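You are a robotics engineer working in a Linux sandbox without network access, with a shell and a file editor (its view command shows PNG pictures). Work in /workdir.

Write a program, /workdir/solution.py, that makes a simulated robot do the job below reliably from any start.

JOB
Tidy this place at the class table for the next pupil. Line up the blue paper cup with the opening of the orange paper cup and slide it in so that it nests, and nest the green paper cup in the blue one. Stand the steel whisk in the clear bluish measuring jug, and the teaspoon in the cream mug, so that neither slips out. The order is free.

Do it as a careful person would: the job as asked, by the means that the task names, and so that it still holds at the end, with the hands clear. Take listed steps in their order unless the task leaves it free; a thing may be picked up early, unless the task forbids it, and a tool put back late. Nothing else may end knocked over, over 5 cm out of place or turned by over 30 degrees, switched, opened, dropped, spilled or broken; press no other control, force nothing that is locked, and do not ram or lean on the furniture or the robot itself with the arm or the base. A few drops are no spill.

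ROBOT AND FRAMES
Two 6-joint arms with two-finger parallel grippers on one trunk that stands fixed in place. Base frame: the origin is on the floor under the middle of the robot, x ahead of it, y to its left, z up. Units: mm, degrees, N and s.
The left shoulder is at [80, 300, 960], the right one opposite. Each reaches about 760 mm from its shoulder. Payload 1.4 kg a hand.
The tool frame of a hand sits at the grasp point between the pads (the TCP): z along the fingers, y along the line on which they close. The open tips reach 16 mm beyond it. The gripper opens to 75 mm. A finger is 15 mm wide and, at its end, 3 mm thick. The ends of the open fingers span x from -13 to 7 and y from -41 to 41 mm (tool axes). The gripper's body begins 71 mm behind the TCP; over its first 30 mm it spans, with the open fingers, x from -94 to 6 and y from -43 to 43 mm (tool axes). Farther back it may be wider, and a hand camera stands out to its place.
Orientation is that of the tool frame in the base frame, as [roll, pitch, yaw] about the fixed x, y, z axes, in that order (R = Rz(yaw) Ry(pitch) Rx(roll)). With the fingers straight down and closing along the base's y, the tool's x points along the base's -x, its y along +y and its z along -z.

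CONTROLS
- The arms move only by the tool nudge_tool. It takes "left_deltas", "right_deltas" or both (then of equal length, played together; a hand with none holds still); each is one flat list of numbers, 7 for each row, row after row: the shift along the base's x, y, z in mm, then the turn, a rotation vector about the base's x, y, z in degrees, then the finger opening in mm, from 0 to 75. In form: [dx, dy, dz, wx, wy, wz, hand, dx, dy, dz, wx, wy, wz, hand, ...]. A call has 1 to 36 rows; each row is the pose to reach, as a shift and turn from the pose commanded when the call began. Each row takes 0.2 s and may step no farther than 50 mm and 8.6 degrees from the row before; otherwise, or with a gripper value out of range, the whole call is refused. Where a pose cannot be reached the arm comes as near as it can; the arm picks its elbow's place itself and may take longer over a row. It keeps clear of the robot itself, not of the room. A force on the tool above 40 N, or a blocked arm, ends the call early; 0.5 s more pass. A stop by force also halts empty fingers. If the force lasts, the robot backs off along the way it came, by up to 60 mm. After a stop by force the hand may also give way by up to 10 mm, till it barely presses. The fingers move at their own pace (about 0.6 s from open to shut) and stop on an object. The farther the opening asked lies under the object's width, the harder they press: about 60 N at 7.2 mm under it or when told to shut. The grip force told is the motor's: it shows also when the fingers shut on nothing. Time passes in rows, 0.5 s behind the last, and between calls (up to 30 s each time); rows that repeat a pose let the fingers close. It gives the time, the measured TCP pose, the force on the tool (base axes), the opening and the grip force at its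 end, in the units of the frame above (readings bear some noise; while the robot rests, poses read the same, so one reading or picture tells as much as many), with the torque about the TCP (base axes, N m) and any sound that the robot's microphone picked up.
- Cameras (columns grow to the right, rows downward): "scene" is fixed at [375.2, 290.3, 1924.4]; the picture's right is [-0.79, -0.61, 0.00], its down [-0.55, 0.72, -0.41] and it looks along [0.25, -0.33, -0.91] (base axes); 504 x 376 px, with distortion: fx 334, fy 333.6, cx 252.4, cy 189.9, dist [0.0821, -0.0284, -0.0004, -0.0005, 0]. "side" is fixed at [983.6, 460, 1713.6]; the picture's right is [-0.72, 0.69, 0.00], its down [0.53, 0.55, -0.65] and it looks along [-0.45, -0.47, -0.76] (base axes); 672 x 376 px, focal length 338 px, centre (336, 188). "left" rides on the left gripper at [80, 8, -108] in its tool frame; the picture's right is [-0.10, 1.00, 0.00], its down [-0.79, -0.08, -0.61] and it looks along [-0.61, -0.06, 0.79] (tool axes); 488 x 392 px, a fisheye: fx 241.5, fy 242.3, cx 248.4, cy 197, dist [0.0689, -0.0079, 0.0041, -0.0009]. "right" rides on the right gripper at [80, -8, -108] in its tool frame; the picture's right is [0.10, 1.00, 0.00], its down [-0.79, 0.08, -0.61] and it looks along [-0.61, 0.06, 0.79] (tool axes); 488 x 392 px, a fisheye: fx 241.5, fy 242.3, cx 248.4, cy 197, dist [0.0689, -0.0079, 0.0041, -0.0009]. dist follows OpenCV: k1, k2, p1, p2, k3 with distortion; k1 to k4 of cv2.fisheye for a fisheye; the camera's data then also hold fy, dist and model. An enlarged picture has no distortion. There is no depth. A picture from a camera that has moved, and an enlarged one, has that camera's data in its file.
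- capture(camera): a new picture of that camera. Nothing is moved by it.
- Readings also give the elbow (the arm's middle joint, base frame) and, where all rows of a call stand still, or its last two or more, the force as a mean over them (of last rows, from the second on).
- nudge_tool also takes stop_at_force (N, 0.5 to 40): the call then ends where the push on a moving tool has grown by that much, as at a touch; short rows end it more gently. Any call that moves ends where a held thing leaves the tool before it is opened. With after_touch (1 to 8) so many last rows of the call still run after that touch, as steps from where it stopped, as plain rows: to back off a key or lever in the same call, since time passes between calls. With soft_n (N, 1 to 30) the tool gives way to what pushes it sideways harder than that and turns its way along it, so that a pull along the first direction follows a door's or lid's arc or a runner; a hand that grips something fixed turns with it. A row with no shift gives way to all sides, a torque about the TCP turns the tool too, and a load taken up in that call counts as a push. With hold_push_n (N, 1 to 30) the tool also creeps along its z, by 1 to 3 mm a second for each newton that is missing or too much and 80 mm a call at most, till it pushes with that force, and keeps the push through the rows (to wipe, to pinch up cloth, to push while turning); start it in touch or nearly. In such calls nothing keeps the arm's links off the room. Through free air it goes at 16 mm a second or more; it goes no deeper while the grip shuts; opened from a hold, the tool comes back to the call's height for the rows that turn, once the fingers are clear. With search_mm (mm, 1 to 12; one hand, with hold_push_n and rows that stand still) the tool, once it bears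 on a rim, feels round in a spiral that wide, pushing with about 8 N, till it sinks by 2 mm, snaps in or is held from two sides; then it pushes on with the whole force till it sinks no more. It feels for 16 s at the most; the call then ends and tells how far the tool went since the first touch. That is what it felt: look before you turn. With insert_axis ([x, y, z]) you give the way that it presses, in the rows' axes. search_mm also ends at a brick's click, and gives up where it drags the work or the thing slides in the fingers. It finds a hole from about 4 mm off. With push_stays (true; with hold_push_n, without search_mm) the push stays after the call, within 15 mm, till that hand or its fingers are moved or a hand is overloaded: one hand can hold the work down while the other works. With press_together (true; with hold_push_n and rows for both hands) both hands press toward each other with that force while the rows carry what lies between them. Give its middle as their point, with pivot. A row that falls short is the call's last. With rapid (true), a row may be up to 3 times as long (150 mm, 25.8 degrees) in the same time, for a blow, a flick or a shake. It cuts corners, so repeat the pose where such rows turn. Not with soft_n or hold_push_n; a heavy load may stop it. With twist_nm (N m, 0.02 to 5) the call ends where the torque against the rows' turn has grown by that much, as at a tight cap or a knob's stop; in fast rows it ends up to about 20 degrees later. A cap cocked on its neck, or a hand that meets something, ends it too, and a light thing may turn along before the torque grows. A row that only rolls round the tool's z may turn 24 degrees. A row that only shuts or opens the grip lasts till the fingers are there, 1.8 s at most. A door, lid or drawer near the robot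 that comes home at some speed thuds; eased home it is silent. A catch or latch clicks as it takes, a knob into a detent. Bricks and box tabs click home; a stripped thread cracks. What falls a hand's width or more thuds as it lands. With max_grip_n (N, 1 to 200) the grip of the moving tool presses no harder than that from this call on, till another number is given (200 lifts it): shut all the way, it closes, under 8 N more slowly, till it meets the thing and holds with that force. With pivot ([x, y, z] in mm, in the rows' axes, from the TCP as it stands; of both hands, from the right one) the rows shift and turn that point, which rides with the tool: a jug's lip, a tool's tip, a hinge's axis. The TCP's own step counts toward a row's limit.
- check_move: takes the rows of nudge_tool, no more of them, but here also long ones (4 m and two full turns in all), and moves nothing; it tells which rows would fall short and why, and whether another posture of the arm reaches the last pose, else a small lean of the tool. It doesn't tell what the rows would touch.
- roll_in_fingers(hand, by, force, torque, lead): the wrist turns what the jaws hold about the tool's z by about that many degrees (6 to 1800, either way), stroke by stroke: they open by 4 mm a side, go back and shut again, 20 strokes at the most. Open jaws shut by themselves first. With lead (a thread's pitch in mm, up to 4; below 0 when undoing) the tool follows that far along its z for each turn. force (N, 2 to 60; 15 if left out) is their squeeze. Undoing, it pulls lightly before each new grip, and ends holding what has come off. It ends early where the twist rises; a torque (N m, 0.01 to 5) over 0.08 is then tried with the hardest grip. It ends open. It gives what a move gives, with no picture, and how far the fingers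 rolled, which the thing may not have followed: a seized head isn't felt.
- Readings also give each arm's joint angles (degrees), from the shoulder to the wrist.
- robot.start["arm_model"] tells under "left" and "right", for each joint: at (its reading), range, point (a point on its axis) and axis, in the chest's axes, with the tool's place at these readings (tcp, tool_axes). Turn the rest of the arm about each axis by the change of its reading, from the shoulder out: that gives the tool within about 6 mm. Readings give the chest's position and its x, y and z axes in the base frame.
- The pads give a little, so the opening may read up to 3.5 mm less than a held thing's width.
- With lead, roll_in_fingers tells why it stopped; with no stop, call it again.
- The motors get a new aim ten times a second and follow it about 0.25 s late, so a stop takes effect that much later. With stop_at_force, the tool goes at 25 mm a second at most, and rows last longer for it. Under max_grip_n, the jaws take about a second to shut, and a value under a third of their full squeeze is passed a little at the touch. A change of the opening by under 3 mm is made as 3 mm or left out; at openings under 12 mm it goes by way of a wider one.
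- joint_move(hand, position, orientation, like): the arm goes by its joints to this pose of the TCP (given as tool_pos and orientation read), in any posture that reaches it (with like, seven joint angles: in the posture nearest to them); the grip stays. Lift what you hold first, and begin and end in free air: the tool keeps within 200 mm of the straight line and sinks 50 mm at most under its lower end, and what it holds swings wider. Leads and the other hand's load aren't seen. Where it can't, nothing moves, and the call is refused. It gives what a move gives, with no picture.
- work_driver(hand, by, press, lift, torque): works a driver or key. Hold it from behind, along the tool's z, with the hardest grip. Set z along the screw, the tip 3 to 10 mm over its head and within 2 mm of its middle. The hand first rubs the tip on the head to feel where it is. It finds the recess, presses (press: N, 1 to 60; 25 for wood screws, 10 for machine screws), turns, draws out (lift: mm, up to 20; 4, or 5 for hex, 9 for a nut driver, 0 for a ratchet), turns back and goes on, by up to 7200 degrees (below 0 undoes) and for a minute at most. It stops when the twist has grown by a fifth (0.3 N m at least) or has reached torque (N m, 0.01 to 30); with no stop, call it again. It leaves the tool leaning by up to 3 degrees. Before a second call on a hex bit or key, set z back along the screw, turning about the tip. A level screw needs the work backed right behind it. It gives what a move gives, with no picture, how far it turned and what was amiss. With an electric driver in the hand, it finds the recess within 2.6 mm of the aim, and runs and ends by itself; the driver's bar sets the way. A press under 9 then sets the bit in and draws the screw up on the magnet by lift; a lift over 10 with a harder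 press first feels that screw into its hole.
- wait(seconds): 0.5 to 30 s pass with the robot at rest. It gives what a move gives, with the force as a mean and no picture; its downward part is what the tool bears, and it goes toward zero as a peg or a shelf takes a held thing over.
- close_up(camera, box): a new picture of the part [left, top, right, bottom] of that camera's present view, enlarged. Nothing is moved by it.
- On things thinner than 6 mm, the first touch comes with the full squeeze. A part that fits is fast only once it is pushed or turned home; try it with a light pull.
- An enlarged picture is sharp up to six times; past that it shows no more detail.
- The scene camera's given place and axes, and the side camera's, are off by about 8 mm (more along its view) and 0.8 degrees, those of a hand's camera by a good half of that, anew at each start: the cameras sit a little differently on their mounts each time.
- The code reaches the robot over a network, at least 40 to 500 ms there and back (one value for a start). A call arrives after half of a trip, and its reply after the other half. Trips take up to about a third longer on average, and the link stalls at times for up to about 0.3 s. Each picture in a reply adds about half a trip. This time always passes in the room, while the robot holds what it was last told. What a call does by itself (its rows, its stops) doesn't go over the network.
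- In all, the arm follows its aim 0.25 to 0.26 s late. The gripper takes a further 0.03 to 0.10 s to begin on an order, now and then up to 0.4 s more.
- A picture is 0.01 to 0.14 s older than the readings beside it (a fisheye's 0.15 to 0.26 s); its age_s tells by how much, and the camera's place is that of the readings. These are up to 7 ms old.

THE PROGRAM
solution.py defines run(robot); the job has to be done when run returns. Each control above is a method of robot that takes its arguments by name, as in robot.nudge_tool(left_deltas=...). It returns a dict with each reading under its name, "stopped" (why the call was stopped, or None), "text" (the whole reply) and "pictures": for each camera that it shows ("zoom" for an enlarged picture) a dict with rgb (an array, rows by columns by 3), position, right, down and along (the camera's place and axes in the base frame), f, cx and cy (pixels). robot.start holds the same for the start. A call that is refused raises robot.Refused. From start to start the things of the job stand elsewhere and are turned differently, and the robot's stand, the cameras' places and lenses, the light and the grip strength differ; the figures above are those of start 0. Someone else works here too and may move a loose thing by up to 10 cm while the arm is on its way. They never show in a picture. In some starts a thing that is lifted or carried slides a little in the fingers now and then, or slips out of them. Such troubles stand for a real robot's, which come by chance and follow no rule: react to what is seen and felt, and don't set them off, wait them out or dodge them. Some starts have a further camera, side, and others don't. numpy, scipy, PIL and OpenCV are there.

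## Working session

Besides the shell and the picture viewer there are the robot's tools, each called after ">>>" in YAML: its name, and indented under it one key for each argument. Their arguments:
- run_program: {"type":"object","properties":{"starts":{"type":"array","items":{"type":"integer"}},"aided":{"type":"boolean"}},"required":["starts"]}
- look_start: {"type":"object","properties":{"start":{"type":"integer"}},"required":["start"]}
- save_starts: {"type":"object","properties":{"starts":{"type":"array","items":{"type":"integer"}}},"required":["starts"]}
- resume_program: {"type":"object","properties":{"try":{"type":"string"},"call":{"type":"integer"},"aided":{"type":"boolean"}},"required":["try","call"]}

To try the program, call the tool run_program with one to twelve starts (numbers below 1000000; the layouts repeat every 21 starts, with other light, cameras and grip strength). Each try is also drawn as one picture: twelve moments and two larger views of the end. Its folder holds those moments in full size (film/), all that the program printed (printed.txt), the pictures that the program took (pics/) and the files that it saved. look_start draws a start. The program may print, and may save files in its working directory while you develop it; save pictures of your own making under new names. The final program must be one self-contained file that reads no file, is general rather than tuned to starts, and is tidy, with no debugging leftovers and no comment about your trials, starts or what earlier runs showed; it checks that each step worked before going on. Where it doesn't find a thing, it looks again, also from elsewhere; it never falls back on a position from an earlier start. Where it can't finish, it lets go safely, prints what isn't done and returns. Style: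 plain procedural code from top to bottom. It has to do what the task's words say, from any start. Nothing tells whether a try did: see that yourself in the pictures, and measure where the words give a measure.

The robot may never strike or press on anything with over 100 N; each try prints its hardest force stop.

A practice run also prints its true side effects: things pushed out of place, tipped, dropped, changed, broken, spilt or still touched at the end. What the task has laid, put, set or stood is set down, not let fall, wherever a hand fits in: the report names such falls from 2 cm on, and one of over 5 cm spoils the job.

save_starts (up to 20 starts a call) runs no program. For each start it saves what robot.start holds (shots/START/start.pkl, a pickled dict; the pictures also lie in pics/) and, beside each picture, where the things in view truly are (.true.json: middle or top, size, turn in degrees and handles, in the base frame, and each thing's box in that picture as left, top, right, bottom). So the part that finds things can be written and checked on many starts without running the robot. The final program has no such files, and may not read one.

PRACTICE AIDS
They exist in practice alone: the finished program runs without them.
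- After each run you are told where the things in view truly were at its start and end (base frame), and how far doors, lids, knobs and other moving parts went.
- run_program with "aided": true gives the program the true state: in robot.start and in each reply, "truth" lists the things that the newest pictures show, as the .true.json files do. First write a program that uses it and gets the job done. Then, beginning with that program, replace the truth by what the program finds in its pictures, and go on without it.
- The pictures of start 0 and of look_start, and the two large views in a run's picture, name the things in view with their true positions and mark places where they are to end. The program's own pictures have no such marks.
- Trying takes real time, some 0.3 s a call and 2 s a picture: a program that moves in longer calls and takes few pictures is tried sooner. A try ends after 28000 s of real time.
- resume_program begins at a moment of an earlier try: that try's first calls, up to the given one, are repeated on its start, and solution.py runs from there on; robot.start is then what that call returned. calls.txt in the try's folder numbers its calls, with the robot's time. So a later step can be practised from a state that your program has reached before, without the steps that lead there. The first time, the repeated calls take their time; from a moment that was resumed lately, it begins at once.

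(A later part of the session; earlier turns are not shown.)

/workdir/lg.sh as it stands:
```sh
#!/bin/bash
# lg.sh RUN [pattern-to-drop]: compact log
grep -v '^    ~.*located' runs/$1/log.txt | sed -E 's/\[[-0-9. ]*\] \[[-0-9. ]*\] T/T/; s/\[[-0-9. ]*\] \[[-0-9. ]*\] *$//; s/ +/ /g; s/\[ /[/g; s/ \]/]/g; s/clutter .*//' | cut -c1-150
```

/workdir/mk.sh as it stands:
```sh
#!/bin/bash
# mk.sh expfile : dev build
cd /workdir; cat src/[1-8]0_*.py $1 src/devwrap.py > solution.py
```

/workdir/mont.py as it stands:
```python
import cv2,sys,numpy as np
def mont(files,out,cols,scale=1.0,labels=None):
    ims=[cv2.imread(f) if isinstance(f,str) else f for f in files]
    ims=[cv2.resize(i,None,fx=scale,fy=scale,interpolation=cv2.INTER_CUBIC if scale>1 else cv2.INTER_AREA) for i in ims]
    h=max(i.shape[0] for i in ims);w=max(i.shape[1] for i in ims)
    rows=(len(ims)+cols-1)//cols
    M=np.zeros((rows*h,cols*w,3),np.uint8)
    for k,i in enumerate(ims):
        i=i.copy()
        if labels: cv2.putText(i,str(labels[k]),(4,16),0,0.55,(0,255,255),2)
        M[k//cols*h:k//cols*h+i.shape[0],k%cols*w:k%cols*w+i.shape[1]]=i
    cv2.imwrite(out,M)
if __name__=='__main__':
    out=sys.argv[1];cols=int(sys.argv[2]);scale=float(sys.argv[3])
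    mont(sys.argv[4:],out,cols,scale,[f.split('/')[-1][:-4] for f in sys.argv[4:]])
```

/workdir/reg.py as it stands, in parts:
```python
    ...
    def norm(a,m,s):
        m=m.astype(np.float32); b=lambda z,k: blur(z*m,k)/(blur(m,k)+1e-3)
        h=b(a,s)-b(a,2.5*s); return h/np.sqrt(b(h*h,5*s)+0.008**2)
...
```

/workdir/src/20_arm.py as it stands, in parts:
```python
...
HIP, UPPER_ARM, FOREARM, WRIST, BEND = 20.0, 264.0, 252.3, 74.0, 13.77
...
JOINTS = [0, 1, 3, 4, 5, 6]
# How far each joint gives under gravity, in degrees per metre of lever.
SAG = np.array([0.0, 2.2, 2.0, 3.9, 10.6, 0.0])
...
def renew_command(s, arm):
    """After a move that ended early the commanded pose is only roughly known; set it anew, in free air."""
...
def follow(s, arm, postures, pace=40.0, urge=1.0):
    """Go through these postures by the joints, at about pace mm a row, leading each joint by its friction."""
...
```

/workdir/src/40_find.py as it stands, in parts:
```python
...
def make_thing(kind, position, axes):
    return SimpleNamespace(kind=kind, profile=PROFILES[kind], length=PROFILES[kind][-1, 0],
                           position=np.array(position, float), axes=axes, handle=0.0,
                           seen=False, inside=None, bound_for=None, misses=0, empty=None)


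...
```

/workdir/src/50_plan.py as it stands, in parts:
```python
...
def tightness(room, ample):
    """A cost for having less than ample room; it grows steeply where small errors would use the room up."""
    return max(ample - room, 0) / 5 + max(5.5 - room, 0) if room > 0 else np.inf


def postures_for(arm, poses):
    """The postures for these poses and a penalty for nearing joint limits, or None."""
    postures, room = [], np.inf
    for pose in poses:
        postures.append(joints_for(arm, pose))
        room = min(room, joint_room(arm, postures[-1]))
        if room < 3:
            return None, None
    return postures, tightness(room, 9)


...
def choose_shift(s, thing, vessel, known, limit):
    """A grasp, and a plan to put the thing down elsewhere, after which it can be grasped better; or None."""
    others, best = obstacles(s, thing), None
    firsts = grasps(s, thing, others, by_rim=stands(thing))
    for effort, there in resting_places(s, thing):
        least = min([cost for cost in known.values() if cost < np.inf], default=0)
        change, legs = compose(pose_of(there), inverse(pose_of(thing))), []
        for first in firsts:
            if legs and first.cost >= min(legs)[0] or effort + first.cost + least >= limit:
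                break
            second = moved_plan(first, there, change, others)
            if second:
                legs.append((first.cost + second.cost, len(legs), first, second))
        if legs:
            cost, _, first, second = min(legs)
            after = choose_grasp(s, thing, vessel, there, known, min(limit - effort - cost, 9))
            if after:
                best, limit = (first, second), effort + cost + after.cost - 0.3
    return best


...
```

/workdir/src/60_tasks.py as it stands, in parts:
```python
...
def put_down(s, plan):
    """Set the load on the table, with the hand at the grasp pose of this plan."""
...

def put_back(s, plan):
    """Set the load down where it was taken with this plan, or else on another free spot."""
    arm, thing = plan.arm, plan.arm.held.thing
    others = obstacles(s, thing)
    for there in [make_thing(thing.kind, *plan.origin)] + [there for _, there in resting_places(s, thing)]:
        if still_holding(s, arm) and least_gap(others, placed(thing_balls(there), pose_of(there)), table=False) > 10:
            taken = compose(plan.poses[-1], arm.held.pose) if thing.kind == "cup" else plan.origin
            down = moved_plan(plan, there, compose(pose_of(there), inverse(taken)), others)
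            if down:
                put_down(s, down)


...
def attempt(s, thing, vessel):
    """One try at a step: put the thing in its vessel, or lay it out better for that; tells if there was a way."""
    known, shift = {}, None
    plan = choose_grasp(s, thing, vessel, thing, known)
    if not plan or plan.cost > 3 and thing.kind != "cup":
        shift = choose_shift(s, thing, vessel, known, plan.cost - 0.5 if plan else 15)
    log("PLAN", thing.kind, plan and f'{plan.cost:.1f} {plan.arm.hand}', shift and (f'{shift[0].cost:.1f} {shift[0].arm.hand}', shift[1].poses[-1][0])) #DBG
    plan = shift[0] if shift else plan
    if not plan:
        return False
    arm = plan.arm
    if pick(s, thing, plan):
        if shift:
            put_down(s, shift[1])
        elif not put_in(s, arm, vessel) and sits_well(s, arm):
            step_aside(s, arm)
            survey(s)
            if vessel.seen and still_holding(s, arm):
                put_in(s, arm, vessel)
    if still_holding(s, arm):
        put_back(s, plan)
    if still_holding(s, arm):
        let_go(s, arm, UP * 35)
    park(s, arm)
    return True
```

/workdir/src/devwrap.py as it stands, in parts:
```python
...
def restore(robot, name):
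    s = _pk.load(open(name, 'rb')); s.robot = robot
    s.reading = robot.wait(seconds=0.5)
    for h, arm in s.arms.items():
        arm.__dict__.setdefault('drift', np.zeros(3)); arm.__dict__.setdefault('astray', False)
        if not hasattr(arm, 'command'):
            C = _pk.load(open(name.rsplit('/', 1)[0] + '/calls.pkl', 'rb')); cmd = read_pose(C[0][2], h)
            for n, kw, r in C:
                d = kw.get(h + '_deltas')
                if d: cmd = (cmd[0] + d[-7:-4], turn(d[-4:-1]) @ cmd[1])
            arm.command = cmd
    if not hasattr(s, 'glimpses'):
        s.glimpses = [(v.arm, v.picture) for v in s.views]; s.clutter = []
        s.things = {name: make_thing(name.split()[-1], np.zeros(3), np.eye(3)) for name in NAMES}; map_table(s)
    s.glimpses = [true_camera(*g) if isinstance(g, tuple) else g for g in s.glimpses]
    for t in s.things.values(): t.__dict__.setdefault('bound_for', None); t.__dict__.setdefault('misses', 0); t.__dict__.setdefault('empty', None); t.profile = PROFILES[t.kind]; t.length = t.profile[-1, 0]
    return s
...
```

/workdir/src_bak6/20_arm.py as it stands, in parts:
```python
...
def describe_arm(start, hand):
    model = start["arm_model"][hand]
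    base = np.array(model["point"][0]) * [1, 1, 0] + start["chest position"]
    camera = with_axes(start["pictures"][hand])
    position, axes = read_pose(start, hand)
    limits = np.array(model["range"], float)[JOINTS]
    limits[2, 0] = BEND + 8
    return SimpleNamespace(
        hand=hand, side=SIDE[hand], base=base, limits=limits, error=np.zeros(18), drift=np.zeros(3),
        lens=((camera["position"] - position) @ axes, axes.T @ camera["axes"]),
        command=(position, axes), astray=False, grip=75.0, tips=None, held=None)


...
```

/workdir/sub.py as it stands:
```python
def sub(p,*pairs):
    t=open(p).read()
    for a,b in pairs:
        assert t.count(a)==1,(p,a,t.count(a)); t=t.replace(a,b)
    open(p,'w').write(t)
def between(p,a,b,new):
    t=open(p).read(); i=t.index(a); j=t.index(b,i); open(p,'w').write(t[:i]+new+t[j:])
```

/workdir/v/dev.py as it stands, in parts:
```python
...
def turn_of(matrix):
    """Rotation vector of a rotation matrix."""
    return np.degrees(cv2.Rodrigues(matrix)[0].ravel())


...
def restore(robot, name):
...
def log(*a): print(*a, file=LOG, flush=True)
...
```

```bash
cd /workdir; cat > src/exp12.py <<'E'


def plain(arm, a, b, pace):
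    return np.linalg.norm(b[0] - a[0]) > pace or np.linalg.norm(turn_of(b[1] @ a[1].T)) > min(pace / 4, 8)


def run(robot):
    global too_far
    s = restore(robot, '/workdir/runs/031_start104/state2.pkl')
    arm = s.arms['left']
    capped = too_far
    for bend in (17, 19, 22):
      for rule in (plain, capped):
        too_far = rule
        rng = np.random.default_rng(bend)
        out = []
        for k in range(10):
            a = np.array([-10 + rng.normal() * 5, 50, 45, -15, 100, 5]) + arm.error[:6] + np.array([0, -1, 2, -1, 0, 0]) * rng.uniform(-5, 15) + [0, rng.uniform(-10, 0), 0, 0, 0, 0]
            b = np.array([-10, 75 - bend / 2, BEND + bend, -6 - bend / 2, 106.7, 5.6]) + arm.error[:6]
            for q in (a, b):
                st = follow(s, arm, [q], 28)
                out.append('%s%.0f/%.0f' % ('STOP' if st else '', np.linalg.norm(s.reading['left_ft_force']), s.reading['left_joint angles'][3] - BEND) if q is b or st else '')
                if arm.astray: renew_command(s, arm)
        log(bend, rule.__name__, *out)
E
./mk.sh src/exp12.py; python - <<'E'
import pickle
C=pickle.load(open('/workdir/runs/036_start104/calls.pkl','rb'))
for i,(n,kw,r) in enumerate(C):
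    if r.get('stopped') or n=='joint_move':
        for j in (i-1,i):
            print(j,C[j][0],C[j][2]['left_joint angles'],C[j][2]['left_ft_force'],C[j][2]['stopped'], [l for l in C[j][2]['text'].split('\n') if 'reach' in l or 'row' in l][:2])
E
```

```text
33 nudge_tool [-10.0, 69.9, 0.0, 19.9, -11.1, 106.6, 5.5] [-14.7, -1.9, -0.8] None []
34 nudge_tool [-9.8, 70.7, 0.0, 26.1, -11.1, 106.4, 5.5] [0.1, 0.4, -3.8] stopped in row 2 (left hand): the force on the tool passed its limit at 40 N (the readings are from after the stop); the commanded pose is now the measured one ['stopped in row 2 (left hand): the force on the tool passed its limit at 40 N (the readings are from after the stop); the commanded pose is now the measured one']
34 nudge_tool [-9.8, 70.7, 0.0, 26.1, -11.1, 106.4, 5.5] [0.1, 0.4, -3.8] stopped in row 2 (left hand): the force on the tool passed its limit at 40 N (the readings are from after the stop); the commanded pose is now the measured one ['stopped in row 2 (left hand): the force on the tool passed its limit at 40 N (the readings are from after the stop); the commanded pose is now the measured one']
35 joint_move [-9.8, 73.0, 0.0, 29.4, -9.2, 106.4, 5.6] [16.4, 3.1, -0.2] stopped (left hand): the force on the tool passed its limit at 40 N (the readings are from after the stop); the commanded pose is now the measured one []
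```

>>> resume_program:
  try: "031_start104"
  call: 50
  aided: true

```text
start 104: the program ran to its end; ended at 397 s after 122 calls; force stops 0; side effects: none; picture: runs/037_start104/film.png
truly, at the start (base frame, mm): paper cup middle [376.0, 226.0, 900.0], turned -106.0 degrees; paper cup middle [597.0, 99.0, 902.0], turned 103.0 degrees; paper cup middle [554.0, 251.0, 902.0], turned -153.0 degrees; whisk middle [464.0, -207.0, 877.0], turned 64.0 degrees; measuring jug middle [683.0, -157.0, 924.0], turned 88.0 degrees; teaspoon middle [458.0, 44.0, 858.0], turned 171.0 degrees; mug middle [741.0, 15.0, 899.0], turned 54.0 degrees; baking mat middle [655.0, -155.0, 851.0], its own corners [[405.0, 185.0, 851.0], [405.0, -495.0, 851.0], [905.0, -495.0, 851.0], [905.0, 185.0, 851.0]], 100% lying open; baking mat middle [650.0, 553.0, 851.0], its own corners [[400.0, 898.0, 851.0], [400.0, 208.0, 851.0], [900.0, 208.0, 851.0], [900.0, 898.0, 851.0]], 100% lying open; lidded tub middle [660.0, 540.0, 884.0], turned -164.0 degrees; lidded tub lid middle [660.0, 540.0, 916.0], turned -164.0 degrees
truly, at the end (base frame, mm): paper cup middle [376.0, 226.0, 900.0], turned -106.0 degrees; paper cup middle [597.0, 99.0, 902.0], turned 103.0 degrees; paper cup middle [554.0, 251.0, 902.0], turned -153.0 degrees; whisk middle [464.0, -207.0, 877.0], turned 64.0 degrees; measuring jug middle [683.0, -157.0, 924.0], turned 88.0 degrees; teaspoon middle [458.0, 44.0, 858.0], turned 171.0 degrees; mug middle [741.0, 15.0, 899.0], turned 54.0 degrees; lidded tub lid middle [660.0, 540.0, 916.0], turned -164.0 degrees; lidded tub middle [660.0, 540.0, 884.0], turned -164.0 degrees; baking spit middle [963.0, 424.0, 882.0], turned 97.0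 degrees; baking mat middle [650.0, 553.0, 851.0], its own corners [[400.0, 898.0, 851.0], [400.0, 208.0, 851.0], [900.0, 208.0, 851.0], [900.0, 898.0, 851.0]], 100% lying open; pastry brush middle [1025.0, 759.0, 899.0], turned 90.0 degrees; steel pan middle [1025.0, 785.0, 883.0], turned -90.0 degrees
```

```bash
cd /workdir; cat runs/037_start104/log.txt | cut -c1-200
```

```text
17 plain  4/18  15/16  17/18  2/19  17/16  16/20  15/18  18/17  19/18  15/16
17 too_far  12/17  17/16  9/18  1/21  18/18  16/17  16/19  9/18  15/13  13/19
19 plain  18/21  16/19  15/18  17/22  17/20  18/18  15/17  17/20  15/19  17/20
19 too_far  18/18  14/21  11/19  17/20  17/18  14/18  6/22  19/17  15/21  19/22
22 plain  15/19  16/20  7/23  15/21  11/22  10/24  15/23  12/20  3/23  18/21
22 too_far  14/21  15/24  15/23  14/23  4/22  19/21  14/24  11/21  16/21  15/23
```

```bash
cd /workdir; export OMP_NUM_THREADS=1; cp src_bak6/20_arm.py src/20_arm.py; python - <<'E'
from sub import *
sub('src/20_arm.py',
('limits[2, 0] = BEND + 8','limits[2, 0] = BEND + LEAST_BEND'),
('''# How far each joint gives under''','''# A straighter elbow than this does not settle, and its friction then reads as a blow on the tool.
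LEAST_BEND = 14.0
# How far each joint gives under'''))
sub('src/50_plan.py',('max(5.5 - room, 0)','max(5 - room, 0)'),('tightness(room, 9)','tightness(room, 8)'))
sub('src/40_find.py',('misses=0, empty=None','misses=0, setbacks=0, empty=None'))
sub('src/60_tasks.py',
('''    if not plan or plan.cost > 3 and thing.kind != "cup":
        shift = choose_shift(s, thing, vessel, known, plan.cost - 0.5 if plan else 15)
''','''    doubt = plan.cost + 2 * thing.setbacks if plan else 16
    if not plan or doubt > 3 and thing.kind != "cup":
        shift = choose_shift(s, thing, vessel, known, doubt - 0.5)
'''),
('''            put_down(s, shift[1])
''','''            put_down(s, shift[1])
            thing.setbacks = 0
'''),
('''        put_back(s, plan)
''','''        put_back(s, plan)
        thing.setbacks += 1
'''))
sub('src/devwrap.py',("t.__dict__.setdefault('misses', 0);","t.__dict__.setdefault('misses', 0); t.__dict__.setdefault('setbacks', 0);"))
E
(python tmc.py $(seq 0 2 20) > v/mc_new0.txt 2>&1 &) ; python tmc.py $(seq 1 2 19) > v/mc_new1.txt 2>&1; sleep 45; cat v/mc_new?.txt
```

```text
0 bl l0.7/0.0 p30L0 e36|te [99l]r1.5/0.6 L0 e37|wh [99r]r0.0/0.0 L26 e87|gr l1.1/0.4 p30L0 e21 25
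2 bl l1.8/1.1 p30L0 e22|te l3.2/1.6 L8 e24|wh r1.0/0.0 L26 e77|gr l3.0/2.4 p30L4 e22 21
4 bl r0.7/0.0 p30L0 e27|te [99r]r1.7/1.3 L24 e43|wh r1.2/0.2 L26 e52|gr l3.0/2.4 p30L4 e25 13
6 bl l0.7/0.0 p30L0 e27|te [99r]r1.9/0.9 L16 e27|wh r1.6/0.3 L26 e39|gr l1.6/0.5 p25L0 e20 29
8 bl l1.1/0.0 p25L0 e24|te [99l]l2.4/2.0 L8 e25|wh r0.7/0.1 L26 e35|gr l1.7/1.0 p30L0 e28 19
10 bl l0.0/0.0 p38L0 e52|te [9r]r1.5/1.4 L24 e61|wh r1.1/0.4 L26 e39|gr l0.0/0.0 p38L0 e40 21
12 bl l0.0/0.0 p38L0 e39|te [99r]l3.1/2.9 L8 e25|wh [99r]r0.0/0.0 L26 e72|gr l0.1/0.1 p38L0 e23 31
14 bl l0.1/0.1 p38L0 e24|te [9r]r1.5/1.3 L24 e59|wh r1.0/0.6 L26 e75|gr l0.7/0.0 p30L0 e31 16
16 bl l0.0/0.0 p38L0 e45|te [99r]l1.1/1.7 L16 e35|wh r0.0/0.0 L26 e60|gr l0.0/0.0 p38L0 e31 28
1 bl l1.6/0.5 p25L0 e20|te [99r]r1.7/1.3 L24 e23|wh r1.2/0.2 L26 e41|gr l1.7/1.1 p30L0 e24 23
3 bl l0.7/0.0 p30L0 e37|te l2.9/1.5 L24 e48|wh r0.0/0.0 L26 e43|gr l1.9/0.0 p16L0 e25 11
5 bl l0.0/0.0 p38L0 e44|te r2.5/2.0 L16 e28|wh r0.0/0.0 L26 e82|gr l0.0/0.0 p38L0 e30 13
7 bl l1.1/0.0 p25L0 e24|te [99r]r1.9/0.9 L16 e23|wh r1.6/0.3 L26 e49|gr l1.7/1.0 p30L0 e28 24
9 bl l0.0/0.0 p38L0 e39|te l2.4/2.0 L24 e24|wh r0.0/0.0 L26 e84|gr l0.7/0.0 p30L0 e45 13
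11 bl l0.7/0.0 p30L0 e40|te [99l]l3.6/3.3 L16 e20 BAD2|wh r2.8/1.1 L17 e54|gr l0.7/0.0 p30L0 e24 18
13 bl r1.7/1.0 p30L0 e30|te [99r]r1.6/1.3 L24 e27|wh r1.2/0.2 L26 e43|gr l2.2/1.1 p25L0 e22 19
15 bl l2.3/1.2 p25L0 e22|te l2.4/2.0 L24 e26|wh r0.7/0.2 L26 e46|gr l3.5/2.4 p25L4 e22 13
17 bl l0.7/0.0 p30L0 e35|te [9r]r0.9/0.8 L16 e58|wh r1.2/0.2 L26 e62|gr l1.1/1.1 p38L0 e22 17
19 bl r0.0/0.0 p38L0 e24|te [99r]r2.6/2.2 L0 e23|wh r0.2/0.0 L26 e35|gr l1.1/0.0 p25L0 e79 20
```

```bash
cd /workdir; export OMP_NUM_THREADS=1; python - <<'E'
from sub import *
sub('src/50_plan.py',('least = min([cost for cost in known.values() if cost < np.inf], default=0)','least = min([1.0, *known.values()])'))
E
(python tmc.py $(seq 0 2 20) > v/mc_new0.txt 2>&1 &) ; python tmc.py $(seq 1 2 19) > v/mc_new1.txt 2>&1; sleep 90; cat v/mc_new?.txt | cut -d'|' -f2,3,4 | sed -E 's/gr.* ([0-9]+)$/\1/'
```

```text
te [99l]r1.5/0.6 L0 e37|wh [99r]r0.0/0.0 L26 e87|29
te l3.2/1.6 L8 e24|wh r1.0/0.0 L26 e77|20
te [99r]r0.9/0.7 L16 e48|wh r1.2/0.2 L26 e52|12
te [99l]r1.2/0.6 L0 e42|wh r1.6/0.3 L26 e39|20
te [99l]l2.4/2.0 L8 e25|wh r0.7/0.1 L26 e35|18
te [9l]r0.6/0.2 L16 e59|wh r1.1/0.4 L26 e39|20
te [99r]l3.1/2.9 L8 e25|wh [99r]r0.0/0.0 L26 e72|30
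te [9r]r0.9/0.8 L16 e62|wh r1.0/0.6 L26 e75|19
te [99r]l1.1/1.7 L16 e35|wh r0.0/0.0 L26 e60|26
te [3r]l1.5/1.2 L8 e30|wh r0.2/0.2 L26 e68|25
te [99l]r2.1/1.6 L8 e29|wh r0.7/0.0 L26 e23|25

te [99r]r1.8/1.3 L24 e23|wh r1.2/0.2 L26 e41|28
te l2.9/1.5 L24 e48|wh r0.0/0.0 L26 e43|11
te r2.5/2.0 L16 e28|wh r0.0/0.0 L26 e82|11
te [99r]r1.9/0.9 L16 e23|wh r1.6/0.3 L26 e49|23
te l2.4/2.0 L24 e24|wh r0.0/0.0 L26 e84|12
te [99l]r1.2/0.6 L0 e30|wh r2.8/1.1 L17 e54|24
te [99r]r1.6/1.3 L24 e27|wh r1.2/0.2 L26 e43|17
te l2.4/2.0 L24 e26|wh r0.7/0.2 L26 e46|11
te [9r]r0.9/0.8 L16 e58|wh r1.2/0.2 L26 e62|16
te [99r]r2.6/2.2 L0 e23|wh r0.2/0.0 L26 e35|18
```

```bash
cd /workdir; ./mk.sh src/90_run.py
```

```text
(no output)
```

>>> run_program:
  starts: [125,122,123,124,107]
  aided: true

```text
start 125: the program ran to its end; ended at 494 s after 268 calls; force stops 0; side effects: none; picture: runs/038_start125/film.png
truly, at the start (base frame, mm): paper cup middle [376.0, 226.0, 900.0], turned -106.0 degrees; paper cup middle [597.0, 99.0, 902.0], turned 103.0 degrees; paper cup middle [554.0, 251.0, 902.0], turned -153.0 degrees; whisk middle [464.0, -207.0, 877.0], turned 64.0 degrees; measuring jug middle [683.0, -157.0, 924.0], turned 88.0 degrees; teaspoon middle [458.0, 44.0, 858.0], turned 171.0 degrees; mug middle [741.0, 15.0, 899.0], turned 54.0 degrees; baking mat middle [655.0, -155.0, 851.0], its own corners [[405.0, 185.0, 851.0], [405.0, -495.0, 851.0], [905.0, -495.0, 851.0], [905.0, 185.0, 851.0]], 100% lying open; baking mat middle [650.0, 553.0, 851.0], its own corners [[400.0, 898.0, 851.0], [400.0, 208.0, 851.0], [900.0, 208.0, 851.0], [900.0, 898.0, 851.0]], 100% lying open; lidded tub middle [660.0, 540.0, 884.0], turned -164.0 degrees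; lidded tub lid middle [660.0, 540.0, 916.0], turned -164.0 degrees
truly, at the end (base frame, mm): paper cup middle [595.0, 103.0, 938.0], turned -134.0 degrees; paper cup middle [595.0, 103.0, 901.0], turned 101.0 degrees; paper cup middle [595.0, 103.0, 973.0], turned -180.0 degrees; whisk middle [654.0, -148.0, 979.0], turned -43.0 degrees; measuring jug middle [683.0, -156.0, 924.0], turned 88.0 degrees; teaspoon middle [758.0, 0.0, 925.0], turned -173.0 degrees; mug middle [741.0, 15.0, 899.0], turned 55.0 degrees
Done: the cups are nested, the teaspoon stands in the mug and the whisk in the jug.

start 122: the program ran to its end; ended at 590 s after 387 calls; force stops 0; side effects: none; picture: runs/038_start122/film.png
truly, at the start (base frame, mm): paper cup middle [499.0, 99.0, 902.0], turned -180.0 degrees; paper cup middle [602.0, 0.0, 902.0], turned 175.0 degrees; paper cup middle [650.0, 150.0, 902.0], turned 180.0 degrees; whisk middle [500.0, -270.0, 877.0], turned -89.0 degrees; measuring jug middle [655.0, -301.0, 924.0], turned -179.0 degrees; teaspoon middle [501.0, -81.0, 858.0], turned -180.0 degrees; mug middle [652.0, -130.0, 899.0], turned 180.0 degrees; baking mat middle [655.0, -255.0, 851.0], its own corners [[405.0, 85.0, 851.0], [405.0, -595.0, 851.0], [905.0, -595.0, 851.0], [905.0, 85.0, 851.0]], 100% lying open; baking mat middle [650.0, 453.0, 851.0], its own corners [[400.0, 798.0, 851.0], [400.0, 108.0, 851.0], [900.0, 108.0, 851.0], [900.0, 798.0, 851.0]], 100% lying open; lidded tub middle [660.0, 440.0, 884.0], turned -164.0 degrees; lidded tub lid middle [660.0, 440.0, 916.0], turned -164.0 degrees
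truly, at the end (base frame, mm): paper cup middle [602.0, 1.0, 934.0], turned -156.0 degrees; paper cup middle [602.0, 1.0, 900.0], turned 177.0 degrees; paper cup middle [602.0, 1.0, 968.0], turned 168.0 degrees; whisk middle [665.0, -338.0, 979.0], turned 88.0 degrees; measuring jug middle [656.0, -301.0, 924.0], turned 180.0 degrees; teaspoon middle [689.0, -130.0, 921.0], turned 179.0 degrees; mug middle [652.0, -130.0, 899.0], turned 180.0 degrees
Done: the cups are nested, the teaspoon stands in the mug and the whisk in the jug.

start 123: the program ran to its end; ended at 634 s after 463 calls; force stops 0; side effects: none; picture: runs/038_start123/film.png
truly, at the start (base frame, mm): paper cup middle [488.0, 294.0, 902.0], turned 38.0 degrees; paper cup middle [560.0, 102.0, 902.0], turned -85.0 degrees; paper cup middle [755.0, 295.0, 902.0], turned 93.0 degrees; whisk middle [476.0, -293.0, 877.0], turned 68.0 degrees; measuring jug middle [655.0, -200.0, 924.0], turned -178.0 degrees; teaspoon middle [410.0, 63.0, 858.0], turned 95.0 degrees; mug middle [696.0, -56.0, 899.0], turned -94.0 degrees; baking mat middle [655.0, -155.0, 851.0], its own corners [[405.0, 185.0, 851.0], [405.0, -495.0, 851.0], [905.0, -495.0, 851.0], [905.0, 185.0, 851.0]], 100% lying open; sealed glove box middle [470.0, -330.0, 512.0], turned -85.0 degrees; lidded tub middle [660.0, 540.0, 884.0], turned -164.0 degrees; baking mat middle [650.0, 553.0, 851.0], its own corners [[400.0, 898.0, 851.0], [400.0, 208.0, 851.0], [900.0, 208.0, 851.0], [900.0, 898.0, 851.0]], 100% lying open; lidded tub lid middle [660.0, 540.0, 916.0], turned -164.0 degrees
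truly, at the end (base frame, mm): paper cup middle [524.0, 128.0, 938.0], turned 14.0 degrees; paper cup middle [524.0, 128.0, 902.0], turned -81.0 degrees; paper cup middle [524.0, 129.0, 972.0], turned 88.0 degrees; whisk middle [477.0, -294.0, 877.0], turned 67.0 degrees; measuring jug middle [655.0, -200.0, 924.0], turned -178.0 degrees; teaspoon middle [725.0, -32.0, 926.0], turned -166.0 degrees; mug middle [696.0, -56.0, 899.0], turned -94.0 degrees
Not done: the whisk is not seen in the jug.

start 124: the program ran to its end; ended at 412 s after 269 calls; force stops 0; side effects: none; picture: runs/038_start124/film.png
truly, at the start (base frame, mm): paper cup middle [394.0, 266.0, 901.0], turned 96.0 degrees; paper cup middle [520.0, 101.0, 902.0], turned 102.0 degrees; paper cup middle [764.0, 251.0, 902.0], turned -77.0 degrees; whisk middle [479.0, -259.0, 877.0], turned -92.0 degrees; measuring jug middle [712.0, -282.0, 924.0], turned -122.0 degrees; teaspoon middle [557.0, -66.0, 858.0], turned -89.0 degrees; mug middle [776.0, -25.0, 899.0], turned -42.0 degrees; lidded tub middle [660.0, 540.0, 884.0], turned -164.0 degrees; lidded tub lid middle [660.0, 540.0, 916.0], turned -164.0 degrees; baking mat middle [650.0, 553.0, 851.0], its own corners [[400.0, 898.0, 851.0], [400.0, 208.0, 851.0], [900.0, 208.0, 851.0], [900.0, 898.0, 851.0]], 100% lying open; baking mat middle [655.0, -155.0, 851.0], its own corners [[405.0, 185.0, 851.0], [405.0, -495.0, 851.0], [905.0, -494.0, 851.0], [905.0, 185.0, 851.0]], 100% lying open
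truly, at the end (base frame, mm): paper cup middle [519.0, 101.0, 934.0], turned 96.0 degrees; paper cup middle [519.0, 101.0, 900.0], turned 102.0 degrees; paper cup middle [519.0, 101.0, 968.0], turned -88.0 degrees; whisk middle [714.0, -303.0, 980.0], turned 81.0 degrees; measuring jug middle [712.0, -282.0, 924.0], turned -123.0 degrees; teaspoon middle [742.0, -4.0, 920.0], turned -22.0 degrees; mug middle [774.0, -24.0, 899.0], turned -37.0 degrees
Done: the cups are nested, the teaspoon stands in the mug and the whisk in the jug.

start 107: the program ran to its end; ended at 363 s after 317 calls; force stops 0; side effects: none; picture: runs/038_start107/film.png
truly, at the start (base frame, mm): paper cup middle [430.0, 211.0, 902.0], turned -174.0 degrees; paper cup middle [712.0, 145.0, 902.0], turned 153.0 degrees; paper cup middle [609.0, 290.0, 902.0], turned 110.0 degrees; whisk middle [526.0, -254.0, 877.0], turned 85.0 degrees; measuring jug middle [702.0, -199.0, 924.0], turned -144.0 degrees; teaspoon middle [463.0, -5.0, 858.0], turned 33.0 degrees; mug middle [742.0, -26.0, 899.0], turned -95.0 degrees; baking mat middle [655.0, -155.0, 851.0], its own corners [[405.0, 185.0, 851.0], [405.0, -495.0, 851.0], [905.0, -495.0, 851.0], [905.0, 185.0, 851.0]], 100% lying open; baking mat middle [650.0, 553.0, 851.0], its own corners [[400.0, 898.0, 851.0], [400.0, 208.0, 851.0], [900.0, 208.0, 851.0], [900.0, 898.0, 851.0]], 100% lying open; lidded tub middle [660.0, 540.0, 884.0], turned -164.0 degrees; lidded tub lid middle [660.0, 540.0, 916.0], turned -164.0 degrees
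truly, at the end (base frame, mm): paper cup middle [608.0, 290.0, 935.0], turned -176.0 degrees; paper cup middle [712.0, 145.0, 902.0], turned 153.0 degrees; paper cup middle [609.0, 290.0, 901.0], turned 110.0 degrees; whisk middle [682.0, -166.0, 977.0], turned -38.0 degrees; measuring jug middle [701.0, -198.0, 924.0], turned -142.0 degrees; teaspoon middle [463.0, -5.0, 858.0], turned 33.0 degrees; mug middle [742.0, -26.0, 899.0], turned -95.0 degrees
Not done: the teaspoon is not seen in the mug.
Not done: the green cup is not seen in the blue cup.
```

```bash
cd /workdir; ./lg.sh 038_start123 | grep -v "^ c[0-9]" | cut -c1-120 | sed -n 1,140p
```

```text
kept state2.pkl after call 49
SURVEY c58 unseen [] 
PLAN cup 0.0 left None
 [1] c62 located cup mv [-0.2 0.6 0.] 0.0d L1.38 T[-9 -7 1] z902 t0/0 D [-0.9 0.6 1.]
 [2] c67 located cup mv [-0.3 0.2 0.] 0.0d L1.33 T[-8 -8 1] z902 t0/0 D [-1.9 -0.3 1.3]
 [3] c74 held cup mv [1.5 2.2 0.9] 2.2d L1.31 T[-8 -7 0] z927 t2/2 D [-1.8 -0.1 1.1]
 [4] c80 held cup mv [-0.9 0.2 0.1] 0.4d L1.25 T[-6 -6 2] z1018 t1/0 D [-0.5 0.6 0.1]
 [5] c80 located cup mv [-0.5 1.2 0.] 0.0d L1.26 T[-6 -9 1] z902 t0/0 D [-0. 1.7 1.1]
 way 0.0
 [6] c86 held cup mv [-0.9 -0.7 0.2] 0.4d L1.16 T[-7 -7 1] z949 t1/0 D [-1. 1.1 0.7]
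 [7] c86 located cup mv [0. 0.2 0.] 0.0d L1.17 T[-7 -8 0] z901 t0/0 D [-2.2 1.8 1.4]
 lowered [-1.8 0.4 47.1]
 [8] c92 inside cup mv [-0.1 -0.9 -0.1] 0.5d L1.27 T[-6 -8 2] z937 t0/1 D [-2.2 1.8 1.4]
 colour 0.92
ROUND ('blue cup', 'orange cup') 11 c 94
SURVEY c103 unseen [] 
PLAN teaspoon 4.0 left ('1.0 right', array([445. , -86.7, 872.1]))
 [9] c108 located teaspoon mv [-6.6 1.5 -0.] 0.4d L0.91 T[-1 -12 0] z858 t6/94 D [3. 0.9 0.7]
 [10] c112 located teaspoon mv [-1.2 0.2 -0.] 0.7d L0.85 T[0 -12 0] z858 t6/94 D [4.1 0.5 0.5]
 [11] c118 held teaspoon mv [-0.2 0.5 0.1] 1.0d L0.51 T[-1 -13 -1] z884 t7/93 D [4.2 0.2 0.3]
ROUND ('teaspoon', 'mug') 11 c 127
SURVEY c136 unseen [] 
PLAN teaspoon 0.9 right None
 [12] c140 located teaspoon mv [-0.7 -6.3 -0.] 0.0d L0.71 T[-7 -4 0] z858 t13/94 D [1. 0.8 0.6]
ROUND ('teaspoon', 'mug') 10 c 142
SURVEY c151 unseen [] 
PLAN teaspoon 0.9 right None
 [13] c155 located teaspoon mv [-0.3 -7.3 -0.] 0.0d L0.70 T[-7 -3 0] z858 t13/94 D [1. 0.2 0.5]
ROUND ('teaspoon', 'mug') 9 c 157
SURVEY c166 unseen [] 
PLAN teaspoon 0.9 right None
 [14] c170 located teaspoon mv [-0.5 -6.5 -0.] 0.1d L0.58 T[-7 -3 0] z858 t13/94 D [1.2 0.6 0.5]
ROUND ('teaspoon', 'mug') 8 c 172
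SURVEY c181 unseen [] 
PLAN teaspoon 0.9 right None
 [15] c185 located teaspoon mv [-0.5 -2.4 -0.] 0.8d L0.64 T[-7 -8 0] z858 t13/94 D [1.2 0.8 0.2]
ROUND ('teaspoon', 'mug') 7 c 187
SURVEY c196 unseen [] 
PLAN teaspoon 0.9 right None
 [16] c200 located teaspoon mv [-0.2 -4.6 -0.] 0.4d L0.78 T[-7 -6 0] z858 t13/94 D [0.8 2.4 0.6]
 [17] c204 located teaspoon mv [-0.5 1.8 -0.] 1.7d L0.89 T[-7 -8 0] z858 t13/94 D [0.5 2.9 1.]
 [18] c210 held teaspoon mv [0.3 -1.4 -1.3] 0.6d L0.82 T[-3 -6 1] z887 t9/93 D [0.7 1.6 0.4]
 [19] c217 held teaspoon mv [4.4 -1.5 1.2] 1.7d L1.03 T[-4 -5 1] z1027 t88/8 D [2.8 -1. -0.5]
 [20] c217 located mug mv [0. 0.3 0.] 0.0d L1.19 T[-3 -7 0] z899 t0/0 D [2.5 -0.9 -1.3]
 way 1.3
 [21] c223 held teaspoon mv [2.1 2.9 1.4] 0.9d L0.90 T[-2 -8 0] z931 t87/8 D [4. 1.5 -0.5]
 [22] c223 located mug mv [0.2 -0.2 0.] 0.0d L1.11 T[-3 -7 0] z899 t0/0 D [4. 0.4 -1.5]
 lowered [6.9 2.6 9.9]
ROUND ('teaspoon', 'mug') 6 c 229
 filled mug 386
SURVEY c238 unseen [] 
PLAN whisk 0.2 right None
 [23] c242 located whisk mv [-0.6 -6.3 0.] 1.3d L0.74 T[-5 -7 7] z877 t3/94 D [-1.9 1.2 -0.7]
ROUND ('whisk', 'jug') 11 c 244
 filled mug 381
SURVEY c253 unseen [] 
PLAN whisk 0.2 right None
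 [24] c257 located whisk mv [0.2 -7.5 0.] 1.8d L0.67 T[-6 -6 7] z877 t3/94 D [-0.6 1. -0.6]
ROUND ('whisk', 'jug') 10 c 259
 filled mug 382
SURVEY c268 unseen [] 
PLAN whisk 0.2 right None
 [25] c272 located whisk mv [-0.5 -7.8 0.] 1.2d L0.72 T[-5 -6 7] z877 t3/94 D [-1.4 1. -0.2]
ROUND ('whisk', 'jug') 9 c 274
 filled mug 383
SURVEY c283 unseen [] 
PLAN whisk 0.2 right None
 [26] c287 located whisk mv [-0.3 -6.4 0.] 1.4d L0.64 T[-5 -7 7] z877 t3/94 D [-1.4 1.3 -0.7]
ROUND ('whisk', 'jug') 8 c 289
 filled mug 382
SURVEY c298 unseen [] 
PLAN whisk 0.2 right None
 [27] c302 located whisk mv [-0.3 -6.6 0.] 1.4d L0.64 T[-5 -7 7] z877 t3/94 D [-1.2 1.6 -0.7]
ROUND ('whisk', 'jug') 7 c 304
 filled mug 382
SURVEY c313 unseen [] 
PLAN whisk 0.2 right None
 [28] c317 located whisk mv [-0.3 -6.4 0.] 1.4d L0.67 T[-5 -7 7] z877 t3/94 D [-1.5 1. -0.5]
ROUND ('whisk', 'jug') 6 c 319
 filled mug 379
SURVEY c328 unseen [] 
PLAN whisk 0.2 right None
 [29] c332 located whisk mv [-0.5 -6.6 0.] 1.3d L0.72 T[-5 -7 7] z877 t3/94 D [-1.5 1.6 -0.6]
ROUND ('whisk', 'jug') 5 c 334
 filled mug 380
SURVEY c343 unseen [] 
PLAN whisk 0.2 right None
 [30] c347 located whisk mv [-0.4 -6.5 0.] 1.3d L0.66 T[-5 -7 7] z877 t3/94 D [-1.8 1. -0.6]
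ROUND ('whisk', 'jug') 4 c 349
 filled mug 381
SURVEY c358 unseen [] 
PLAN whisk 0.2 right None
 [31] c362 located whisk mv [4.3 -1.3 0.] 0.4d L0.62 T[-10 -12 7] z877 t3/94 D [-1.1 -0.3 0.]
ROUND ('whisk', 'jug') 3 c 364
 filled mug 384
SURVEY c373 unseen [] 
PLAN whisk 0.2 right None
 [32] c377 located whisk mv [-0.4 -6.5 0.] 1.3d L0.66 T[-5 -7 7] z877 t3/94 D [-1.5 1.1 -0.6]
ROUND ('whisk', 'jug') 2 c 379
 filled mug 382
SURVEY c388 unseen [] 
PLAN whisk 0.2 right None
 [33] c392 located whisk mv [-0.5 -6.7 0.] 1.4d L0.71 T[-5 -7 7] z877 t3/94 D [-1.6 1. -0.6]
ROUND ('whisk', 'jug') 1 c 394
 filled mug 377
SURVEY c403 unseen [] 
PLAN whisk 0.2 right None
 [34] c407 located whisk mv [-0.5 -6.9 0.] 1.2d L0.74 T[-5 -7 7] z877 t3/94 D [-1.7 1.1 -0.7]
ROUND ('whisk', 'jug') 0 c 409
 filled mug 385
SURVEY c418 unseen [] 
PLAN cup 1.1 left None
 [35] c423 located cup mv [-0.1 0.1 0.] 0.0d L1.33 T[-6 -5 1] z902 t0/0 D [-2. 0.2 4.5]
 [36] c427 located cup mv [-0. 0. 0.] 0.0d L1.32 T[-6 -5 1] z902 t0/0 D [-3.4 0.4 5.2]
 [37] c434 held cup mv [-2.4 -2.3 -1.9] 2.2d L1.28 T[-6 -5 2] z927 t2/2 D [-5.5 -0.2 4.6]
 [38] c440 held cup mv [2.4 -1.9 -0.7] 3.8d L1.34 T[-7 -6 3] z1049 t3/4 D [-0.6 -0.3 -0.4]
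 [39] c440 located cup mv [-0.6 2. 0.] 0.0d L1.20 T[-6 -8 3] z938 t0/0 D [0.1 0.6 -0.3]
 way 0.1
 [40] c446 held cup mv [-1.7 -0.3 0.2] 0.7d L1.23 T[-7 -7 3] z981 t1/0 D [-1.5 0.6 -0.2]
 [41] c446 located cup mv [-0.8 1.9 0.] 0.0d L1.08 T[-7 -9 3] z938 t1/0 D [-1.6 1.3 -0.3]
 lowered [-1.5 -0.4 42.6]
 [42] c452 inside cup mv [-11.7 9.9 -0.1] 0.5d L1.29 T[-7 -7 3] z972 t1/0 D [-1.6 1.3 -0.3]
 colour 0.78
ROUND ('green cup', 'blue cup') 11 c 454
 filled mug 386
SURVEY c463 unseen [] 
```

```bash
cd /workdir; sed -E 's/ +/ /g' runs/038_start107/log.txt | cut -c1-170 | grep -v "^ c[0-9]" | sed -n 1,60p
```

```text
kept state2.pkl after call 52
 ~ c64 located cup mv [0.4 0.6 0. ] 0.0d L1.50 T[3 1 1] z902 t0/0
 ~ c64 located cup mv [0.3 0.6 0. ] 0.0d L1.50 T[2 2 1] z902 t0/0
 ~ c64 located cup mv [-8.4 6.9 0. ] 0.0d L1.07 T[-18 148 1] z902 t0/0
 ~ c64 located jug mv [-1. 0.4 0. ] 0.0d L1.25 T[-21 -5 0] z924 t0/0
 ~ c64 located whisk mv [0.1 2.9 0. ] 0.0d L1.06 T[6 2 7] z877 t3/94
 ~ c64 located teaspoon mv [-1.1 -0. -0. ] 0.3d L1.26 T[5 2 0] z858 t9/94
SURVEY c64 unseen ['mug'] clutter []
PLAN cup 0.0 left None
 [1] c68 located cup mv [-0.1 -0.1 0. ] 0.0d L1.38 [1.4 1.3 1.5 1.4 1.4 1.1 1.2 1.4 1.4] [1.5 1.5 1.5 1.5] T[3 1 1] z902 t0/0 D [ 0.5 0.7 -1.5]
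 [2] c72 located cup mv [0.1 0.4 0. ] 0.0d L1.27 [1.4 1.3 1.4 1.3 1.4 1. 1.2] [1.5 1.5 1.5 0.8] T[3 1 1] z902 t0/0 D [ 0.2 0. -1.4]
 [3] c78 held cup mv [-3.8 0.4 -0.7] 0.6d L1.39 [1.4 1.4 1.4 1.4 1.3 1.2] [1.5 1.5 1.5] T[3 1 0] z934 t1/1 D [-0.2 -0.5 -1.2]
 [4] c84 held cup mv [ 5.3 -1.6 0.1] 4.3d L1.17 [1.2 1.2 1.1 1.2 1.3 1.1] [0.6 1.5 1.5] T[1 3 2] z1022 t5/4 D [ 1.7 -1.2 0.1]
 BACKED OFF
 [5] c89 located cup mv [ 0.3 -0. 0. ] 0.0d L1.40 [1.1] [1.5 1.5 1.5 1.5] T[2 2 1] z902 t0/0 D [ 1.9 -0.8 0.2]
 way 0.2
 [6] c96 held cup mv [-0.7 0.5 0. ] 0.2d L1.21 [1.1 1.2 1.2 1.1] [1. 1.5 1.5] T[1 2 2] z944 t0/1 D [ 1.9 -0.4 0.3]
 [7] c96 located cup mv [ 0.7 -0.1 0. ] 0.0d L1.27 [1.3 1.4 1.4 1.4 1.3 1.3] [0.8] T[1 2 1] z902 t0/0 D [ 2.5 -0.5 0.3]
 lowered [-2.1 1. 41.2]
 [8] c102 inside cup mv [-1.2 -0.4 -1.8] 0.7d L1.27 [1.3 1. 1.5 1.1 1.5 1.4 1.2] [1.1 1.5] T[1 3 2] z935 t0/1 D [ 2.5 -0.5 0.3]
 colour 0.77
ROUND ('blue cup', 'orange cup') 11 c 103
 ~ c115 located cup mv [0.1 0.9 0. ] 0.0d L1.46 T[1 2 0] z935 t0/0
 ~ c115 located cup mv [-0.1 0.2 0. ] 0.0d L1.08 T[-18 148 1] z902 t0/0
 ~ c115 located jug mv [-0. -0. 0.] 0.0d L1.25 T[7 4 0] z924 t0/0
 ~ c115 located whisk mv [-0. -0.1 0. ] 0.0d L1.07 T[6 2 7] z877 t3/94
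 ~ c115 located teaspoon mv [ 0.1 0.1 -0. ] 0.0d L1.25 T[4 2 0] z858 t9/94
SURVEY c115 unseen ['mug'] clutter []
 [9] c119 located mug mv [ 0. -2.4 0. ] 0.0d L0.46 [ 0.9 0.9 0.1 1.4 0.7 0.1 1.3 -0.3] T[ -28 -234 0] z899 t0/0 D [ 0.5 1.8 -0.9]
 [10] c119 located mug mv [0.7 0.9 0. ] 0.0d L0.42 [ 1.5 0.1 1.2 0. 0.8 0.6 1.2 -0. 0.8 0.4 -0.2] T[ 15 -227 0] z899 t0/0 D [-0.2 -0.7 0.2]
 [11] c123 located mug mv [-0.7 0.8 0. ] 0.0d L0.53 [-0.4 -0.5 1.1 0.9 1. 0.7 1.2 0.7 1. 0.7 0. ] T[-118 -599 0] z899 t0/0 D [ 0.5 -0.4 0.8]
 [12] c127 located mug mv [ 0.1 -0.5 0. ] 0.0d L0.29 [-0.5 1.5 0.2 0. 0.5 1.5 0.2 0. 0.4 -0.2] T[-149 -314 0] z899 t0/0 D [-0. 0.3 0.4]
 [13] c137 located mug mv [ 1.2 -0.3 0. ] 0.0d L0.61 [0.7 0.1 0.7 0.7 1.1 0.5 0.6 0.8 1.1] T[162 344 0] z899 t0/0 D [-0.8 0.4 -2.4]
 [14] c137 located mug mv [0.2 1.2 0. ] 0.0d L0.38 [1.1 0.3 0.1 0.5 1.1 0.3 0.1 0.4 1.1 0.3 0.2] T[-44 235 0] z899 t0/0 D [-0.2 -0.9 0.1]
 [15] c141 located mug mv [-0. -0.7 0. ] 0.0d L0.52 [-0.3 -0.4 1.1 0.5 1.3 1.1 1.1 0.4 1.3 1. 0.1] T[-164 552 0] z899 t0/0 D [ 0.2 0.7 -0.8]
ROUND ('teaspoon', 'mug') 8 c 142
 ~ c154 located cup mv [-0. 0. 0.] 0.0d L1.46 T[1 2 0] z935 t0/0
 ~ c154 located cup mv [-0. 0. 0.] 0.0d L1.09 T[-18 148 1] z902 t0/0
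 ~ c154 located jug mv [-0. 0. 0.] 0.0d L1.25 T[7 4 0] z924 t0/0
 ~ c154 located whisk mv [0. 0. 0.] 0.0d L1.07 T[6 2 7] z877 t3/94
 ~ c154 located teaspoon mv [-0.1 -0.1 -0. ] 0.0d L1.25 T[5 2 0] z858 t9/94
SURVEY c154 unseen ['mug'] clutter []
PLAN whisk 1.0 right None
 [16] c158 located whisk mv [ 0.3 -1.7 0. ] 0.2d L1.02 [1.2 1. 1.5 1.1 0.7 0.8] [1.2 1.1 0.9 1.4 1.5 1. 0.5] T[6 4 7] z877 t3/94 D [-1.7 -0.5 0.4]
 [17] c162 located whisk mv [-0.3 0.5 0. ] 0.1d L1.01 [1.5 1.2 1. 1. ] [1.2 0.8 0.9 1.4 1.5 0.4 0.9] T[6 3 7] z877 t3/94 D [-1.7 1.1 0.1]
 [18] c168 held whisk mv [-1.3 0.2 0.7] 0.6d L1.19 [1.2 1.3 1.5 1.2] [1.1 1. 1.1 1.2] T[7 3 5] z903 t1/94 D [-2.7 0.9 0.1]
 [19] c176 held whisk mv [-2. -0.1 0.5] 1.4d L0.74 [1.3 1.4 0.3 0.8] [1.2 1.1 0. 1.5] T[1 4 0] z1130 t109/25 D [-0.1 0.5 -0.2]
 [20] c176 located jug mv [-0.1 -0.2 0. ] 0.0d L1.23 [] [1.1 1.2 1.5 1. 1.5 1. 1.4] T[7 4 0] z924 t0/0 D [-0. 0.4 -0.2]
 way 0.1
 [21] c185 held whisk mv [2.9 1.7 0.3] 1.6d L1.06 [1.3 1.3 0.4 1. ] [1.1 1.1 1.2 1.5] T[-2 2 -2] z982 t112/26 D [ 0.8 1.7 -0.4]
 [22] c185 located jug mv [-0.5 1.5 0. ] 0.0d L1.19 [1.2] [1.1 0.8 1.3 1.3 1.5 1. 1.5] T[6 5 0] z924 t0/0 D [ 0.2 0.7 -0.4]
 lowered [ 17.2 -17.4 4.7]
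ROUND ('whisk', 'jug') 11 c 191
 ~ c203 located cup mv [-0. 0. 0.] 0.0d L1.46 T[1 2 0] z935 t0/0
 ~ c203 located cup mv [-0. -0. 0.] 0.0d L1.08 T[-18 148 1] z902 t0/0
 ~ c203 located jug mv [-0.2 -0.4 0. ] 0.0d L1.12 T[6 4 0] z924 t0/0
 ~ c203 located teaspoon mv [ 0.1 0.1 -0. ] 0.0d L1.26 T[4 2 0] z858 t9/94
 filled jug 1561
SURVEY c203 unseen ['mug'] clutter []
PLAN cup None None
```

```bash
cd /workdir; R=runs/038_start107; ls $R/pics | grep png | sed -n '20,40p' | tr '\n' ' '; python mont.py v/a.png 3 0.9 $R/film/00_*.png $R/film/03_*.png $R/film/11_*.png $(ls $R/pics/*zoom.png | sed -n '13,24p' | sed -n '4,9p')
```

```text
030_left.png 034_left.png 038_left.png 043_right.png 047_right.png 051_right.png 055_right.png 059_right.png 063_right.png 066_zoom.png 067_zoom.png 068_zoom.png 069_zoom.png 070_zoom.png 071_zoom.png 072_zoom.png 073_zoom.png 074_zoom.png 075_zoom.png 076_zoom.png 077_zoom.png 
```

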